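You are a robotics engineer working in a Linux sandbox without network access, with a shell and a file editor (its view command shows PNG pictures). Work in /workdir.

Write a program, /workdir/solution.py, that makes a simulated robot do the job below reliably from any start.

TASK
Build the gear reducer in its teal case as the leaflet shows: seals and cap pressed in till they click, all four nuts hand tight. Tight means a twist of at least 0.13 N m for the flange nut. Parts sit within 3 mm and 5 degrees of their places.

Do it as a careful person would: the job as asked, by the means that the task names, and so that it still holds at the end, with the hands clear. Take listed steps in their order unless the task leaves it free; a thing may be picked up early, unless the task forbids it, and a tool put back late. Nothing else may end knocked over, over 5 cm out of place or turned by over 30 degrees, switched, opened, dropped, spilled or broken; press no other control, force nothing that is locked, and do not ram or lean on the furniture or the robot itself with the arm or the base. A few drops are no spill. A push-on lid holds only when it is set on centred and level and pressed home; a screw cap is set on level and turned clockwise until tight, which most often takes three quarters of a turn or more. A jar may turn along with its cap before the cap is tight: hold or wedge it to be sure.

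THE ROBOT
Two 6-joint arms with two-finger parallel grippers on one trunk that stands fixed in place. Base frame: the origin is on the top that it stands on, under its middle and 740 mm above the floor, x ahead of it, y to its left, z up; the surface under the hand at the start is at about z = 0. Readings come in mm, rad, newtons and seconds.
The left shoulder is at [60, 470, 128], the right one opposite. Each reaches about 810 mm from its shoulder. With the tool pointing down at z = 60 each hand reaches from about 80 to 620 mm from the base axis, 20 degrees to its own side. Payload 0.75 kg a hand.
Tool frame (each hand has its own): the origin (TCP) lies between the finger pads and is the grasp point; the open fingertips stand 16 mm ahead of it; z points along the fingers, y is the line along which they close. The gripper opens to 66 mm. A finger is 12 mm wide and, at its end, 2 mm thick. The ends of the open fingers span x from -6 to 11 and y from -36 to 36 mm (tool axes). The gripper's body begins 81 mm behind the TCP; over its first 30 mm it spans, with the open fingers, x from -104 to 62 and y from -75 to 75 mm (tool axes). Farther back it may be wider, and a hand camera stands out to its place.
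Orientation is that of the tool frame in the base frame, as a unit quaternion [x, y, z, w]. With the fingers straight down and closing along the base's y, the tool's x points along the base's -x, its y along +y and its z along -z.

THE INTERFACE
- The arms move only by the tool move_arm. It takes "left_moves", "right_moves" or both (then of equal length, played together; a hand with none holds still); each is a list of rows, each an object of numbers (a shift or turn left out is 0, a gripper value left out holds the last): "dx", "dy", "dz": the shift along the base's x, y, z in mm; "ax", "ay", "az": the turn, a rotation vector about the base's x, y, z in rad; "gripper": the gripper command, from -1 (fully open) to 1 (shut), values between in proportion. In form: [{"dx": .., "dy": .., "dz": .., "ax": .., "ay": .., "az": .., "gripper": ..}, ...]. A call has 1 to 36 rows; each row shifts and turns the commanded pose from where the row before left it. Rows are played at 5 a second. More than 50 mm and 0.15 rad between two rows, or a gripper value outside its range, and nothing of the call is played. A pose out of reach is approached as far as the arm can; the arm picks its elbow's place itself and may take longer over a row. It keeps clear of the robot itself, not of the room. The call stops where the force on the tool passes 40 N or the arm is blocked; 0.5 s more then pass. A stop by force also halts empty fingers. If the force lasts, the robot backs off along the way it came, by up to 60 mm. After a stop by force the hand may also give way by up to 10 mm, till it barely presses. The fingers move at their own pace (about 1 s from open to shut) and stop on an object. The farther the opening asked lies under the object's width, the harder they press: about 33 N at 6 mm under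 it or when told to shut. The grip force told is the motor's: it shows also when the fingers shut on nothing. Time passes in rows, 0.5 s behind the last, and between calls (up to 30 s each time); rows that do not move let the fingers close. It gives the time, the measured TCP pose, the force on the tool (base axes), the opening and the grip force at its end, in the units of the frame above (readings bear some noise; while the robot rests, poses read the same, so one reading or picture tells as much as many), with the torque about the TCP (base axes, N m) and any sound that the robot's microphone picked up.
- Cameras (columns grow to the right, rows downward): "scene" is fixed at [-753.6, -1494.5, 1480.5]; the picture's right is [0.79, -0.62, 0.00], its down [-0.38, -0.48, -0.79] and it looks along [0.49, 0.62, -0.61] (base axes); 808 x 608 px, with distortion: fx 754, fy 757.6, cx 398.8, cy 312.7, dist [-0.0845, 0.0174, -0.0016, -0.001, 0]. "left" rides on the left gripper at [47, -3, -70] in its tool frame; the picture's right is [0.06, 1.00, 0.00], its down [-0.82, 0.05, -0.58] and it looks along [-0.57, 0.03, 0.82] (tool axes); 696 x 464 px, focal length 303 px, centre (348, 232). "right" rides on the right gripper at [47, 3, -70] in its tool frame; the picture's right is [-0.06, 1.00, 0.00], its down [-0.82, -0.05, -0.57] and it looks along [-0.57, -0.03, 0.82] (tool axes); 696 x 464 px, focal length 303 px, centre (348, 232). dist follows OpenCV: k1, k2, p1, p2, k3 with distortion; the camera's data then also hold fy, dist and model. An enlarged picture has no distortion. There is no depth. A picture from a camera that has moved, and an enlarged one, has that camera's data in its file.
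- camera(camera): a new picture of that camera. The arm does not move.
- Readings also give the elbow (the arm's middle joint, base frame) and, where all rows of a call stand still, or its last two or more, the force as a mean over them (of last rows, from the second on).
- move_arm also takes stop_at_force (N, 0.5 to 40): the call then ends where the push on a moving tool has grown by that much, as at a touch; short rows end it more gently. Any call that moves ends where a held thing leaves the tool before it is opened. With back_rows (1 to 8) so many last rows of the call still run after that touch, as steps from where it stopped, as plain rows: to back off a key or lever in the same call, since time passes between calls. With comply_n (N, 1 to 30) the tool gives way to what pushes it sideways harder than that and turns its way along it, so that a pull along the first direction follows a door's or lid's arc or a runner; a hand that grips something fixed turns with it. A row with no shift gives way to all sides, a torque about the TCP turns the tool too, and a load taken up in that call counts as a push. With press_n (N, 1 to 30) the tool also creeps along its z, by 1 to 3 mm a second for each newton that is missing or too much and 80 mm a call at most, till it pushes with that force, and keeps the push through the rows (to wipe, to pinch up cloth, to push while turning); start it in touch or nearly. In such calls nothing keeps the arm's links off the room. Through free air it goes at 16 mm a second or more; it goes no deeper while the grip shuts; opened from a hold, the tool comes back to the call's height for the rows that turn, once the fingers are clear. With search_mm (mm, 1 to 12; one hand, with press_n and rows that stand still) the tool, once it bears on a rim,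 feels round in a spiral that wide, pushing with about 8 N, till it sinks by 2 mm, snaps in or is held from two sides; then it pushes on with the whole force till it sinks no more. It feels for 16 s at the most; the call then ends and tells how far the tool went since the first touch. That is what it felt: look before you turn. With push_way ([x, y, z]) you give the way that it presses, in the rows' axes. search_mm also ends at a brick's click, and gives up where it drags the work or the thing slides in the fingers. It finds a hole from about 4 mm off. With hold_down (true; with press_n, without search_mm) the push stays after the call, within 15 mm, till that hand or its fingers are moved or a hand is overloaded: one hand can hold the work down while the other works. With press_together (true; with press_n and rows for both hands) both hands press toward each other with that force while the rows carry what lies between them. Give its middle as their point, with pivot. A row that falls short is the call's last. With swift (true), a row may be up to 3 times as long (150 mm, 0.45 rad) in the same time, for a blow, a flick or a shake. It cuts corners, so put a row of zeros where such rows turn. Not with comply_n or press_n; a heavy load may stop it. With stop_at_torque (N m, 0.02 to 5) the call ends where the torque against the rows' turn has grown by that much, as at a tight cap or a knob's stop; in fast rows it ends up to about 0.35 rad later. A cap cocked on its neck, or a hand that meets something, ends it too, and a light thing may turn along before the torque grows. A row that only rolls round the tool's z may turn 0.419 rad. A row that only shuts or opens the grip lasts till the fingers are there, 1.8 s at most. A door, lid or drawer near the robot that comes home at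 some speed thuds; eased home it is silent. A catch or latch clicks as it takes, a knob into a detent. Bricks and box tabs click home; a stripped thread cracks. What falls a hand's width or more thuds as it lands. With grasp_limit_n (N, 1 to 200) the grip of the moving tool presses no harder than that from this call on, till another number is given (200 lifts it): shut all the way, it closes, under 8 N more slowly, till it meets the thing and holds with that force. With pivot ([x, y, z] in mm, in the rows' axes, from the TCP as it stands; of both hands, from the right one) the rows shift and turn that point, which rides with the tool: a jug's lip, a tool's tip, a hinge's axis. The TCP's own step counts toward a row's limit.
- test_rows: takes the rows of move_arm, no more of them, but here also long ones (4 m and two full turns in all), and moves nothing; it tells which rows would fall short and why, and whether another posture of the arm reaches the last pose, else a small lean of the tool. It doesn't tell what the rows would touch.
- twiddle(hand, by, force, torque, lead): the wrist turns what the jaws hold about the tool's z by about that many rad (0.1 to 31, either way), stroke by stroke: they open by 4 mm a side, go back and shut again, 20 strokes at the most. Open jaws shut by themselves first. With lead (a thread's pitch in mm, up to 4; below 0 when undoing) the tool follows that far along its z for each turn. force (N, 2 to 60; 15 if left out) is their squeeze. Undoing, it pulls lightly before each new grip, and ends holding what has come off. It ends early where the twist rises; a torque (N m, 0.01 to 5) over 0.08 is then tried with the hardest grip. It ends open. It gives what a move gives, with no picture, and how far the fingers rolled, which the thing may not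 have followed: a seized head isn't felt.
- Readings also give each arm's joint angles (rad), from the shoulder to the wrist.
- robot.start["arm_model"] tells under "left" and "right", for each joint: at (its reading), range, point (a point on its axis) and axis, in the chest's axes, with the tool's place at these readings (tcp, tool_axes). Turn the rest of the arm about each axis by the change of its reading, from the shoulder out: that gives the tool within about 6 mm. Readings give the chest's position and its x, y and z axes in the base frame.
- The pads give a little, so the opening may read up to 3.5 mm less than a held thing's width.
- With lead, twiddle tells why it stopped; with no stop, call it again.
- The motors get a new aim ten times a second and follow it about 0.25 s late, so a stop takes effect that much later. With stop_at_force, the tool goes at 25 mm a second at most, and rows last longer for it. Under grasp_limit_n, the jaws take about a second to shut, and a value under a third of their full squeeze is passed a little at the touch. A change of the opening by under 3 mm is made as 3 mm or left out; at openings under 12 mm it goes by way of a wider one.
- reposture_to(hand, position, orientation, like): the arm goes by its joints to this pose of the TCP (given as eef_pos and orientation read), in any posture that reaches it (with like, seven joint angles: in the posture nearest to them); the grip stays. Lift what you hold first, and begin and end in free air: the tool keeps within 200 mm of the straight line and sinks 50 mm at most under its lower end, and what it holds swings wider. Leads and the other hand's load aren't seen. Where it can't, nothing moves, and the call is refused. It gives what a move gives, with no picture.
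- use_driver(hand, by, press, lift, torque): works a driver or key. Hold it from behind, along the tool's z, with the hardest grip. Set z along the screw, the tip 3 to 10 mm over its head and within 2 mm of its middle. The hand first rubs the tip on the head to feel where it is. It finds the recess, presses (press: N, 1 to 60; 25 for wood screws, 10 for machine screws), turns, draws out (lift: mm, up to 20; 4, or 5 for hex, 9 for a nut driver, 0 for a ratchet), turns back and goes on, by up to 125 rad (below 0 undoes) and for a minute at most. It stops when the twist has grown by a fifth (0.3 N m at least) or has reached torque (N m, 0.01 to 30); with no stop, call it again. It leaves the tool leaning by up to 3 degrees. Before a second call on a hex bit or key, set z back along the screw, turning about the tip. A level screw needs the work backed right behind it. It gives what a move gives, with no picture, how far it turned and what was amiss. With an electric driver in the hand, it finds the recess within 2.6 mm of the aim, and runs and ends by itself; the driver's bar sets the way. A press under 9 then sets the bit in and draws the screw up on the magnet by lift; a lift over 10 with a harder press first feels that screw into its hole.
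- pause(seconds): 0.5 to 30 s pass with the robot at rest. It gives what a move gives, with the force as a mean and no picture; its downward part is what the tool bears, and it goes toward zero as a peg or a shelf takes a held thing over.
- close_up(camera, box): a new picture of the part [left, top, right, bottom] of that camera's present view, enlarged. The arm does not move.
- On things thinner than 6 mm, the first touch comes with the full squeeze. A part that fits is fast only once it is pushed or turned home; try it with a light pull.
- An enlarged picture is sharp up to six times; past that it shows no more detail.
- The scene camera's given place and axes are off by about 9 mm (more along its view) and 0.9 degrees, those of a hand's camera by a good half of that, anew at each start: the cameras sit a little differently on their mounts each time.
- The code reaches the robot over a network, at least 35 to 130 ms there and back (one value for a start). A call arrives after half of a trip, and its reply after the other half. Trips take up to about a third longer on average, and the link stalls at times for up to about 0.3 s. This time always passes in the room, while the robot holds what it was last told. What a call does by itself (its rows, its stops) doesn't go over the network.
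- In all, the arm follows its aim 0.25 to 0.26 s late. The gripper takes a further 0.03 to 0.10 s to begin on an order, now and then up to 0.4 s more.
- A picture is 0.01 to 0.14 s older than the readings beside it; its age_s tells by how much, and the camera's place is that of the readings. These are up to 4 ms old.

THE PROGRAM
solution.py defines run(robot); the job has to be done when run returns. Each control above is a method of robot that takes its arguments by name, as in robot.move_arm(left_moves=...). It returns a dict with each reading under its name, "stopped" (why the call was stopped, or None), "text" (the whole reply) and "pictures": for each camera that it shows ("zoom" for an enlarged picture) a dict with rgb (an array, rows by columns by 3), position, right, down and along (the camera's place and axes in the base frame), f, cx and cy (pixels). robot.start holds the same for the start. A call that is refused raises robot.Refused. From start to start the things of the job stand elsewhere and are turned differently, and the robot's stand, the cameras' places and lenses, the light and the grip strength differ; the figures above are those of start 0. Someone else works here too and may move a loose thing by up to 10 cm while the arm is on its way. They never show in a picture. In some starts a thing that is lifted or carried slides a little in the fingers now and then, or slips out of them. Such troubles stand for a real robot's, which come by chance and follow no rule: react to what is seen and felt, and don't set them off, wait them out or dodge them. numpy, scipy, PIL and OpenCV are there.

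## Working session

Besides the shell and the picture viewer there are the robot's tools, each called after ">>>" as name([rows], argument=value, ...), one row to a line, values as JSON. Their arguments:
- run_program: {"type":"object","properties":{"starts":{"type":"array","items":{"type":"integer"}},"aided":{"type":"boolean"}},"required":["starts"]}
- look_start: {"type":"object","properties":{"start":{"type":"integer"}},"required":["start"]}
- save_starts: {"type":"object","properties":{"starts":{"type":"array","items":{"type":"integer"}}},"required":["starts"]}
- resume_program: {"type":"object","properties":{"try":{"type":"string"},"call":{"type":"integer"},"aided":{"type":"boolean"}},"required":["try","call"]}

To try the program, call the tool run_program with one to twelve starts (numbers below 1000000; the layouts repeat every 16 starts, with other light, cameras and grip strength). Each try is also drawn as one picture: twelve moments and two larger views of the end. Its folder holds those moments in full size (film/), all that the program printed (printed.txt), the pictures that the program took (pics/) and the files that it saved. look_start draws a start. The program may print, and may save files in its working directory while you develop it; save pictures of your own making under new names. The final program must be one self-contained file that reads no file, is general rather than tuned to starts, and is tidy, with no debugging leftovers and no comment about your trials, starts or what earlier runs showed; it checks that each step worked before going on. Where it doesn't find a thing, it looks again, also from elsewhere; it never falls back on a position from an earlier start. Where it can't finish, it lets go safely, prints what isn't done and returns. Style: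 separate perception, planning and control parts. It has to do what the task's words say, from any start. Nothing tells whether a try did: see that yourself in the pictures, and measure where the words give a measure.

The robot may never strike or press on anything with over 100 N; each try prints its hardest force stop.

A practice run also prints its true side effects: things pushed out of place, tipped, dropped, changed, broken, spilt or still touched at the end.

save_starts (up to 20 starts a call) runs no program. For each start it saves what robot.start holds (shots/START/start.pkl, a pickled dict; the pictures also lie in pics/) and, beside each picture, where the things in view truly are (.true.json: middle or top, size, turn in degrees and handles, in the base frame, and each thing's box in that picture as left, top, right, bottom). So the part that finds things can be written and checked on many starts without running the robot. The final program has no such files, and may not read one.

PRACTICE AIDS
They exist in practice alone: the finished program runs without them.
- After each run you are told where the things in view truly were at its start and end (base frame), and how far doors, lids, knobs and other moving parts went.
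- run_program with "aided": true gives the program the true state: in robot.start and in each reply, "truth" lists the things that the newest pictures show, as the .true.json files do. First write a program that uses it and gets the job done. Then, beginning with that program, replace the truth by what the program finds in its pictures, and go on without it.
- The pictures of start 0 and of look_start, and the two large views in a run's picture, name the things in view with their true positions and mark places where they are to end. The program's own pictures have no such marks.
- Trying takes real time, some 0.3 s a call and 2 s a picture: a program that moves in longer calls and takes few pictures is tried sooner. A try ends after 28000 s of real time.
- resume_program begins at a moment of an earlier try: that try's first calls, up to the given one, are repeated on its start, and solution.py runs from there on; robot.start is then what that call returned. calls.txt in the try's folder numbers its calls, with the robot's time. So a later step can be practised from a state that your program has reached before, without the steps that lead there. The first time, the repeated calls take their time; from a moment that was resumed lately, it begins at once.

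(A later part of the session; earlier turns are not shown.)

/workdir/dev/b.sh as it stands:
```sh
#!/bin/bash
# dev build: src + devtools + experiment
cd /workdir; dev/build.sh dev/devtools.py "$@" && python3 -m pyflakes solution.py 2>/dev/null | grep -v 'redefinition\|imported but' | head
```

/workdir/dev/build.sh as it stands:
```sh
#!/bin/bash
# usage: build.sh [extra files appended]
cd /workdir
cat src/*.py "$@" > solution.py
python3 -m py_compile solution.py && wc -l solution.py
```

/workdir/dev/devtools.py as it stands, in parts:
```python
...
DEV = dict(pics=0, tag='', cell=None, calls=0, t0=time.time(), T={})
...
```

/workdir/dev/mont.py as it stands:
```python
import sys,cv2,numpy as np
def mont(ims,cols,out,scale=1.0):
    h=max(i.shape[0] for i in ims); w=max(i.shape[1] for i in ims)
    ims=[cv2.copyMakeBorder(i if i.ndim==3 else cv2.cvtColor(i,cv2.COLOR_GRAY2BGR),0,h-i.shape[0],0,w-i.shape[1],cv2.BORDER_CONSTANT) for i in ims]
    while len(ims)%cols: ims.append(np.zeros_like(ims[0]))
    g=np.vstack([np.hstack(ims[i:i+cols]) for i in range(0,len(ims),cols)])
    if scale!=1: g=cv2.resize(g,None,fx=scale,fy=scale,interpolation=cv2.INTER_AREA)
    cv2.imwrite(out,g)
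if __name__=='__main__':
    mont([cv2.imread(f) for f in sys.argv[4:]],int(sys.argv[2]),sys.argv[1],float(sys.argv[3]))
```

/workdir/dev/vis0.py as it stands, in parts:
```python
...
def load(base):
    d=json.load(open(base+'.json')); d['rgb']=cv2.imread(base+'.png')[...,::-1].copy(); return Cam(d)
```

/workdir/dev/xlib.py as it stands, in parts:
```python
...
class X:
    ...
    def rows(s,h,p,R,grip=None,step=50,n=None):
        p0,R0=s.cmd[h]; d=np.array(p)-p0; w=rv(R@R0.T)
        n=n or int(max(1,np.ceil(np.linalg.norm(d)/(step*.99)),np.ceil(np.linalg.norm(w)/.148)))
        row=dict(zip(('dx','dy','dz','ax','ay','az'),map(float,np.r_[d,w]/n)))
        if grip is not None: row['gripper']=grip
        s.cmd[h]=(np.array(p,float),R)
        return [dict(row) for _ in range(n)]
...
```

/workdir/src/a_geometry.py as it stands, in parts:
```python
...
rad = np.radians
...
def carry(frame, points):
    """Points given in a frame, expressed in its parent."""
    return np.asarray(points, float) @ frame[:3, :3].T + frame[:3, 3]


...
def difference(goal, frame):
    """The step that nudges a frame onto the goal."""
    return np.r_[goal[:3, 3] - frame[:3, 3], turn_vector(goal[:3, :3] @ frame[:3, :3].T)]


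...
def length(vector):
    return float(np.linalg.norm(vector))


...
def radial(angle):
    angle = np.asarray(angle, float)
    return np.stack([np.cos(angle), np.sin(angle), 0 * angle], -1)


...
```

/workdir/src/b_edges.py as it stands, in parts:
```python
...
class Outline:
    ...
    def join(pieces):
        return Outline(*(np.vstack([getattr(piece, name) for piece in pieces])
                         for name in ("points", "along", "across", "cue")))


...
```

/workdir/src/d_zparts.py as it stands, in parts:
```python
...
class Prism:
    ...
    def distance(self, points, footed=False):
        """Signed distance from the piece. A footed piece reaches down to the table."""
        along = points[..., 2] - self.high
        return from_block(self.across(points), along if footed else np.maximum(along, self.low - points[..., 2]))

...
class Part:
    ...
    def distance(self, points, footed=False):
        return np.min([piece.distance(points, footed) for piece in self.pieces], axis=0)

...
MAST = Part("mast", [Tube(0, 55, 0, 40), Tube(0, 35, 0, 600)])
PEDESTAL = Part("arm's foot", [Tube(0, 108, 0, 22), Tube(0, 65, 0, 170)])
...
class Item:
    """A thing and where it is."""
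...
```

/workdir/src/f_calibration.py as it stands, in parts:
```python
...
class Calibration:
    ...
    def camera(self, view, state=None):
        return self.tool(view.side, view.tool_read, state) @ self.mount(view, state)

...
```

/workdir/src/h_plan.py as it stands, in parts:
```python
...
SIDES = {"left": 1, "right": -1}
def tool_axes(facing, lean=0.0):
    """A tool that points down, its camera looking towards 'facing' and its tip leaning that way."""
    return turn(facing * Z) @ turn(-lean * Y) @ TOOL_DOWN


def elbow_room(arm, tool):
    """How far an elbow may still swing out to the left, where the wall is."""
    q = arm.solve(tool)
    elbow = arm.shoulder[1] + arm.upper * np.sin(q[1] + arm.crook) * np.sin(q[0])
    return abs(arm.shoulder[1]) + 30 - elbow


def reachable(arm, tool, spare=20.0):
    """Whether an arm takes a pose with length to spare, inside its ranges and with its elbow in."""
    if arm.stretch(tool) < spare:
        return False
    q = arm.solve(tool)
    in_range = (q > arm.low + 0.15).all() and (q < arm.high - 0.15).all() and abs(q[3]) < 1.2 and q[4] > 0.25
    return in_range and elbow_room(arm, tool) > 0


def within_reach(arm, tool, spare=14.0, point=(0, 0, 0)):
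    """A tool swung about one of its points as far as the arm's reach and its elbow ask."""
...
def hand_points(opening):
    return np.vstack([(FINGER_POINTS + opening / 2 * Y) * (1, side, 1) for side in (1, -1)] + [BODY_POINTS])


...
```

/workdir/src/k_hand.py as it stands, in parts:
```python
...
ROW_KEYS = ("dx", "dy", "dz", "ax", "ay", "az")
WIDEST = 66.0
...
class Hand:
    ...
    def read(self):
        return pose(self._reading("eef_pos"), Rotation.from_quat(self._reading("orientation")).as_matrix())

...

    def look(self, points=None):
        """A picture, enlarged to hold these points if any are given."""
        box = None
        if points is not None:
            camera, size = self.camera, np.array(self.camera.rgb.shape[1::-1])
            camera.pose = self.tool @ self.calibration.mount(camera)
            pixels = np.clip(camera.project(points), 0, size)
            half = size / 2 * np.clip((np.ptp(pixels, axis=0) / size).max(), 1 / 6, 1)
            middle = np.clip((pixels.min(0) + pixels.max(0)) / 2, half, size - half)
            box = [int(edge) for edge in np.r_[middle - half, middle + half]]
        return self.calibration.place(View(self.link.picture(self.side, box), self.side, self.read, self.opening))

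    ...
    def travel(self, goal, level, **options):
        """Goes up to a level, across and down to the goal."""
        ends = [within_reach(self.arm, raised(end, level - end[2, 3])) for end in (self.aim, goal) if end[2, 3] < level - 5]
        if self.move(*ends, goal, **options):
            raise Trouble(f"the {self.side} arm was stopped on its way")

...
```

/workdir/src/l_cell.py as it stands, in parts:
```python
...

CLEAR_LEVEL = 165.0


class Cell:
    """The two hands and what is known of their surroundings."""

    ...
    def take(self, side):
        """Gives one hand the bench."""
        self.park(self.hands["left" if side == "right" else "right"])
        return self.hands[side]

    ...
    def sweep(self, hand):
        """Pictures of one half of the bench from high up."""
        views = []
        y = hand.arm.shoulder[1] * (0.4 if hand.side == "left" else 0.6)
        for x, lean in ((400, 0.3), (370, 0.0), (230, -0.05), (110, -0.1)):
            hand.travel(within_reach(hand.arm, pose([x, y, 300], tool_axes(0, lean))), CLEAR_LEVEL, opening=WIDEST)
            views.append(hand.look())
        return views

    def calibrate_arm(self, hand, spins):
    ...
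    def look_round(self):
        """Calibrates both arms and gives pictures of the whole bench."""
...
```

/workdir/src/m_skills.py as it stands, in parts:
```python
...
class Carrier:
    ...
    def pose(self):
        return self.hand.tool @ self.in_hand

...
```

```bash
cd /workdir; cat > dev/exp6.py <<'EOF'

def run(robot):
    cell=Cell(robot); out=[]
    for side in ('left','right'):
        h=cell.take(side); s=h.arm.shoulder; sg=SIDES[side]
        def scan(tools,tag):
            last=h.read; rows=[]
            for t in tools:
                rows.append(dict(zip(ROW_KEYS,map(float,difference(t,last))))); last=t
            r=robot.test_rows(**{side+'_moves':rows})
            out.append((side,tag,tools,r['text']))
            if len(out)<3: print({k:v for k,v in r.items() if 'left_' not in k and 'right_' not in k and k!='pictures'})
        for d in ((0,-60) if side=='left' else (60,)):
            for z in (18,70,150):
                for f in range(-150,151,30):
                    scan([pose(s*(1,1,0)+r*radial(rad(d))+z*Z,tool_axes(rad(d+f))) for r in range(300,60,-8)],('foot',d,z,f))
        for y in (0,80):
            for z in (18,120):
                for f in range(-150,151,60):
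                    scan([pose([x,y*sg,z],tool_axes(rad(-80*sg+f))) for x in range(220,-20,-8)],('mast',y,z,f))
    pickle.dump(out,open('scan.pkl','wb'))
EOF
dev/b.sh dev/exp6.py
```

```text
1815 solution.py
```

>>> run_program(starts=[9], aided=true)

```text
start 9: the program ran to its end; ended at 23 s after 149 calls; force stops 0; side effects: none; picture: runs/027_start9/film.png
truly, at the start (base frame, mm): small ball bearing middle [261.0, -149.0, 6.0], turned -80.0 degrees; small ball bearing middle [242.0, -261.0, 6.0], turned -97.0 degrees; large ball bearing middle [368.0, -389.0, 6.0], turned -123.0 degrees; small ball bearing middle [232.0, -29.0, 6.0], turned -4.0 degrees; small ball bearing middle [586.0, -246.0, 6.0], turned 68.0 degrees; large ball bearing middle [149.0, -312.0, 6.0], turned -144.0 degrees; hollow output shaft middle [188.0, -171.0, 44.0], turned 94.0 degrees; input pinion shaft middle [83.0, -139.0, 52.0], turned 153.0 degrees; layshaft gear middle [574.0, -376.0, 34.0], turned 11.0 degrees; bronze output wheel middle [221.0, 192.0, 13.0], turned -102.0 degrees; spacer sleeve middle [228.0, 101.0, 8.0], turned -2.0 degrees; green gasket middle [255.0, 394.0, 11.0], turned -90.0 degrees; gear case cover middle [425.0, 301.0, 12.0], turned -90.0 degrees; small oil seal middle [100.0, -57.0, 4.0], turned 158.0 degrees; blind cap middle [334.0, -174.0, 4.0], turned -160.0 degrees; large oil seal middle [214.0, -407.0, 4.0], turned 90.0 degrees
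truly, at the end (base frame, mm): small ball bearing middle [261.0, -149.0, 6.0], turned -80.0 degrees; small ball bearing middle [242.0, -261.0, 6.0], turned -97.0 degrees; large ball bearing middle [368.0, -389.0, 6.0], turned -123.0 degrees; small ball bearing middle [232.0, -29.0, 6.0], turned -4.0 degrees; small ball bearing middle [586.0, -246.0, 6.0], turned 68.0 degrees; large ball bearing middle [149.0, -312.0, 6.0], turned -144.0 degrees; hollow output shaft middle [188.0, -171.0, 44.0], turned 94.0 degrees; input pinion shaft middle [83.0, -139.0, 52.0], turned 153.0 degrees; layshaft gear middle [574.0, -376.0, 34.0], turned 11.0 degrees; bronze output wheel middle [221.0, 192.0, 13.0], turned -102.0 degrees; spacer sleeve middle [228.0, 101.0, 8.0], turned -2.0 degrees; green gasket middle [255.0, 394.0, 11.0], turned -90.0 degrees; gear case cover middle [425.0, 301.0, 12.0], turned -90.0 degrees; small oil seal middle [100.0, -57.0, 4.0], turned 158.0 degrees; blind cap middle [334.0, -174.0, 4.0], turned -160.0 degrees; large oil seal middle [214.0, -407.0, 4.0], turned 90.0 degrees
here)", 'left hand would fall short': "row 18, 19, 20, 21, 22, 23, 24, 25, 26, 27, 28, 29, 30 (row 18: the arm would meet the robot's body; short by 11.0 mm and 0.0 rad; no clear posture reaches the last pose from here)", 'truth': [{'name': 'small ball bearing', 'centre': [261.0, -149.0, 6.0], 'size': [35.0, 35.0, 11.0], 'yaw': -80.0, 'tilt': 0, 'foot_top_z': [0.0, 11.0]}, {'name': 'small ball bearing', 'centre': [242.0, -261.0, 6.0], 'size': [35.0, 35.0, 11.0], 'yaw': -97.0, 'tilt': 0, 'foot_top_z': [0.0, 11.0]}, {'name': 'large ball bearing', 'centre': [368.0, -389.0, 6.0], 'size': [47.0, 47.0, 12.0], 'yaw': -123.0, 'tilt': 0, 'foot_top_z': [0.0, 12.0]}, {'name': 'small ball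 bearing', 'centre': [232.0, -29.0, 6.0], 'size': [35.0, 35.0, 11.0], 'yaw': -4.0, 'tilt': 0, 'foot_top_z': [0.0, 11.0]}, {'name': 'small ball bearing', 'centre': [586.0, -246.0, 6.0], 'size': [35.0, 35.0, 11.0], 'yaw': 68.0, 'tilt': 0, 'foot_top_z': [0.0, 11.0]}, {'name': 'large ball bearing', 'centre': [149.0, -312.0, 6.0], 'size': [47.0, 47.0, 12.0], 'yaw': -144.0, 'tilt': 0, 'foot_top_z': [0.0, 12.0]}, {'name': 'hollow output shaft', 'centre': [188.0, -171.0, 44.0], 'size': [31.0, 31.0, 88.0], 'yaw': 94.0, 'tilt': 0, 'foot_top_z': [0.0, 88.0]}, {'name': 'input pinion shaft', 'centre': [83.0, -139.0, 52.0], 'size': [32.0, 31.0, 104.0], 'yaw': 153.0, 'tilt': 0, 'foot_top_z': [0.0, 104.0]}, {'name': 'layshaft gear', 'centre': [574.0, -376.0, 34.0], 'size': [72.0, 72.0, 68.0], 'yaw': 11.0, 'tilt': 0, 'foot_top_z': [0.0, 69.0]}, {'name': 'bronze output wheel', 'centre': [221.0, 192.0, 13.0], 'size': [92.0, 92.0, 26.0], 'yaw': -102.0, 'tilt': 0, 'foot_top_z': [0.0, 26.0]}, {'name': 'spacer sleeve', 'centre': [228.0, 101.0, 8.0], 'size': [32.0, 32.0, 16.0], 'yaw': -2.0, 'tilt': 0, 'foot_top_z': [0.0, 17.0]}, {'name': 'green gasket', 'centre': [255.0, 394.0, 11.0], 'size': [209.0, 151.0, 2.0], 'yaw': -90.0, 'tilt': 0, 'foot_top_z': [10.0, 12.0]}, {'name': 'gear case cover', 'centre': [425.0, 301.0, 12.0], 'size': [209.0, 151.0, 23.0], 'yaw': -90.0, 'tilt': 0, 'foot_top_z': [0.0, 23.0]}, {'name': 'small oil seal', 'centre': [100.0, -57.0, 4.0], 'size': [38.0, 38.0, 8.0], 'yaw': 158.0, 'tilt': 0, 'foot_top_z': [0.0, 8.0]}, {'name': 'blind cap', 'centre': [334.0, -174.0, 4.0], 'size': [38.0, 38.0, 8.0], 'yaw': -160.0, 'tilt': 0, 'foot_top_z': [0.0, 8.0]}, {'name': 'large oil seal', 'centre': [214.0, -407.0, 4.0], 'size': [50.0, 50.0, 8.0], 'yaw': 90.0, 'tilt': 0, 'foot_top_z':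 [0.0, 8.0]}]}
```

```bash
cd /workdir; cat > dev/t_self.py <<'EOF'
exec(open('/workdir/dev/lib.py').read())
import re
out=pickle.load(open('/workdir/runs/027_start9/scan.pkl','rb'))
print(out[0][3][:300])
rows={}
for side,tag,tools,text in out:
    m=re.search(r'\(row (\d+): ([^;]*);',text)
    if not m: rows.setdefault((side,)+tag[:3],[]).append('  ok '); continue
    t=tools[int(m[1])-1]; why={'the arm would':'b','joint 5 at it':'j','joint 2 at it':'s','joint 3 at it':'e'}.get(m[2][:13],m[2][:9])
    s=np.array([60,470*SIDES[side]])
    v=length(t[:2,3]-s) if tag[0]=='foot' else t[0,3]
    pts=carry(t,hand_points(66)); 
    ref=Item(PEDESTAL,pose([*s,0])) if tag[0]=='foot' else Item(MAST,pose([-10,0,0]))
    rows.setdefault((side,)+tag[:3],[]).append('%3d%s/%2d'%(v,why,ref.distance(pts).min()))
for k,v in rows.items(): print(k,' '.join(v))
EOF
python dev/t_self.py; python - <<'EOF'
import pickle
s=pickle.load(open('/workdir/shots/0/start.pkl','rb')); print(s['arm_model']['left']['range'])
EOF
```

```text
left hand would fall short: row 19, 20, 21, 22, 23, 24, 25, 26, 27, 28, 29, 30 (row 19: the arm would meet the robot's body; short by 7.0 mm and 0.0 rad; no clear posture reaches the last pose from here)
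('left', 'foot', 0, 18) 156b/ 0 164b/ 9 164b/ 8 164b/ 9 156b/18 132b/ 1 164b/26 172b/16 164b/ 8 164b/ 9 156b/ 0
('left', 'foot', 0, 70) 132b/-8 148b/ 6 148b/ 8 140b/-6 132b/ 5 116b/-14 140b/13 148b/ 1 148b/ 8 140b/-1 132b/-8
('left', 'foot', 0, 150)   ok    ok    ok    ok    ok    ok    ok    ok    ok    ok    ok 
('left', 'foot', -60, 18) 300joint 6 a/128 172b/16 164b/ 8 172b/16 148b/11 132b/ 1 164b/26 172b/16 172b/15 172b/16 148b/-7
('left', 'foot', -60, 70) 300joint 6 a/136 148b/ 6 148b/ 8 140b/-6 124b/-2 116b/-14 140b/12 148b/ 1 148b/ 8 140b/-1 124b/-8
('left', 'foot', -60, 150) 300joint 6 a/154   ok    ok    ok    ok    ok    ok    ok    ok    ok    ok 
('left', 'mast', 0, 18) 220joint 6 a/108 108b/-22 100b/-4  92b/-4  76b/-16 100b/-6
('left', 'mast', 0, 120) 220joint 6 a/123  76b/-33  52b/-32  44b/-33  36b/-31  52b/-30
('left', 'mast', 80, 18) 220joint 6 a/114  44b/-2  52b/-25  52b/-10  44b/-2   ok 
('left', 'mast', 80, 120) 220joint 6 a/129 -12b/-29  20b/-31   ok    ok    ok 
('right', 'foot', 60, 18) 148b/-7 172b/16 172b/15 172b/16 164b/26 140b/ 9 148b/11 172b/16 172b/15 172b/16 300joint 6 a/128
('right', 'foot', 60, 70) 124b/-8 140b/-1 148b/ 8 148b/ 1 140b/12 124b/-6 132b/ 5 148b/ 0 156b/16 148b/ 6 300joint 6 a/136
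('right', 'foot', 60, 150)   ok    ok    ok    ok    ok    ok    ok    ok    ok    ok  300joint 6 a/154
('right', 'mast', 0, 18) 100b/-6  76b/-16  92b/-4 100b/-4 108b/-22 220joint 6 a/108
('right', 'mast', 0, 120)  52b/-30  44b/-31  44b/-33  52b/-32  76b/-33 220joint 6 a/123
('right', 'mast', 80, 18)   ok   44b/-2  60b/-4  60b/-17  44b/-2 220joint 6 a/114
('right', 'mast', 80, 120)   ok    ok    ok   20b/-31   ok  220joint 6 a/129
[[-3.05433, 3.05433], [-1.81514, 1.22173], [0.0, 0.0], [0.03491, 3.10669], [-3.05433, 3.05433], [-1.8326, 2.19911], [-3.05433, 3.05433]]
```

```bash
cd /workdir; rm -f pics/a.png; python dev/show.py 020_start9 1-8 4 0.6 raw; python - <<'EOF'
import json,glob,collections
c=collections.Counter()
for s in range(16):
    names=set()
    for f in glob.glob(f'/workdir/shots/{s}/pics/*.true.json'):
        d=json.load(open(f)); d=d if isinstance(d,list) else d.get('things',d)
        for t in d: names.add((t['name'],tuple(t.get('centre',t.get('middle',[]))),tuple(t.get('size',[]))))
    known=('bearing','seal','cap','sleeve','shaft','layshaft','wheel','gasket','cover','nut','leaflet')
    print(s,[n for n in names if not any(k in n[0] for k in known)])
EOF
```

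```text
8
0 []
1 []
2 []
3 []
4 []
5 []
6 []
7 []
8 []
9 []
10 []
11 []
12 []
13 []
14 []
15 []
```

View /workdir/pics/a.png

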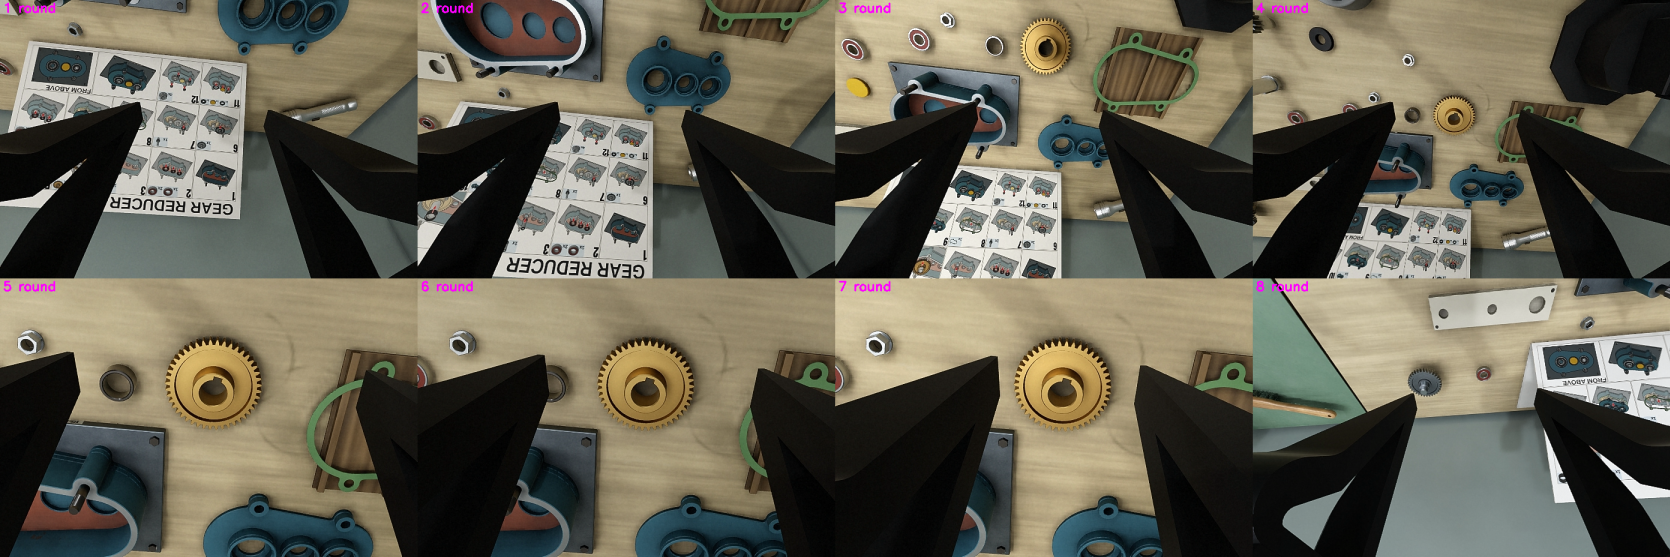

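```bash
cd /workdir; python - <<'EOF'
import re
def sub(f,a,b):
    s=open(f).read(); assert a in s,(f,a); open(f,'w').write(s.replace(a,b,1))
sub('src/k_hand.py','''    def look(self, points=None):
        """A picture, enlarged to hold these points if any are given."""
        box = None
''','''    def look(self, points=None, box=None):
        """A picture, enlarged to hold these points or this box of pixels if any are given."""
''')
sub('src/l_cell.py','''        views = []
        y = hand.arm.shoulder[1] * (0.4 if hand.side == "left" else 0.6)
        for x, lean in ((400, 0.3), (370, 0.0), (230, -0.05), (110, -0.1)):
            hand.travel(within_reach(hand.arm, pose([x, y, 300], tool_axes(0, lean))), CLEAR_LEVEL, opening=WIDEST)
            views.append(hand.look())
        return views
''','''        views, (height, width) = [], hand.camera.hidden.shape
        for x, y, lean in SWEEPS[hand.side]:
            hand.travel(within_reach(hand.arm, pose([x, y, 290], tool_axes(0, lean))), CLEAR_LEVEL, opening=WIDEST)
            views += [hand.look(box=[left, 0, left + width // 2, height // 2]) for left in (0, width // 2)]
        return views
''')
sub('src/l_cell.py','CLEAR_LEVEL = 165.0\n','''CLEAR_LEVEL = 165.0
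# Where each hand stops to look at the bench, and how far it leans forward there.
SWEEPS = {"left": [(380, 140, 0.15), (250, 130, -0.03), (110, 150, -0.1), (250, 340, -0.08), (440, 340, 0.0)],
          "right": [(390, -130, 0.15), (250, -120, -0.03), (110, -140, -0.1), (150, -340, -0.1), (300, -380, -0.05), (470, -350, 0.05)]}
''')
sub('src/h_plan.py','''    return in_range and elbow_room(arm, tool) > 0
''','''    body = carry(tool, [0, 0, -95]) - arm.shoulder
    apart = body[2] > 85 or length(body[:2]) > (156 if abs(q[5]) < 0.2 else 190)
    return in_range and apart and elbow_room(arm, tool) > 0
''')
sub('src/h_plan.py','''inside its ranges and with its elbow in."""''','''inside its ranges, clear of its shoulder and with its elbow in."""''')
EOF
cat > dev/exp6.py <<'EOF'

def run(robot):
    cell=Cell(robot); DEV['tag']='round'; cell.look_round()
    pickle.dump((cell.calibration.state,cell.calibration.covariance,cell.calibration.rough_case),open('cal.pkl','wb'))
    pickle.dump(DEV['T'],open('truth.pkl','wb'))
EOF
dev/b.sh dev/exp6.py
```

```text
1802 solution.py
```

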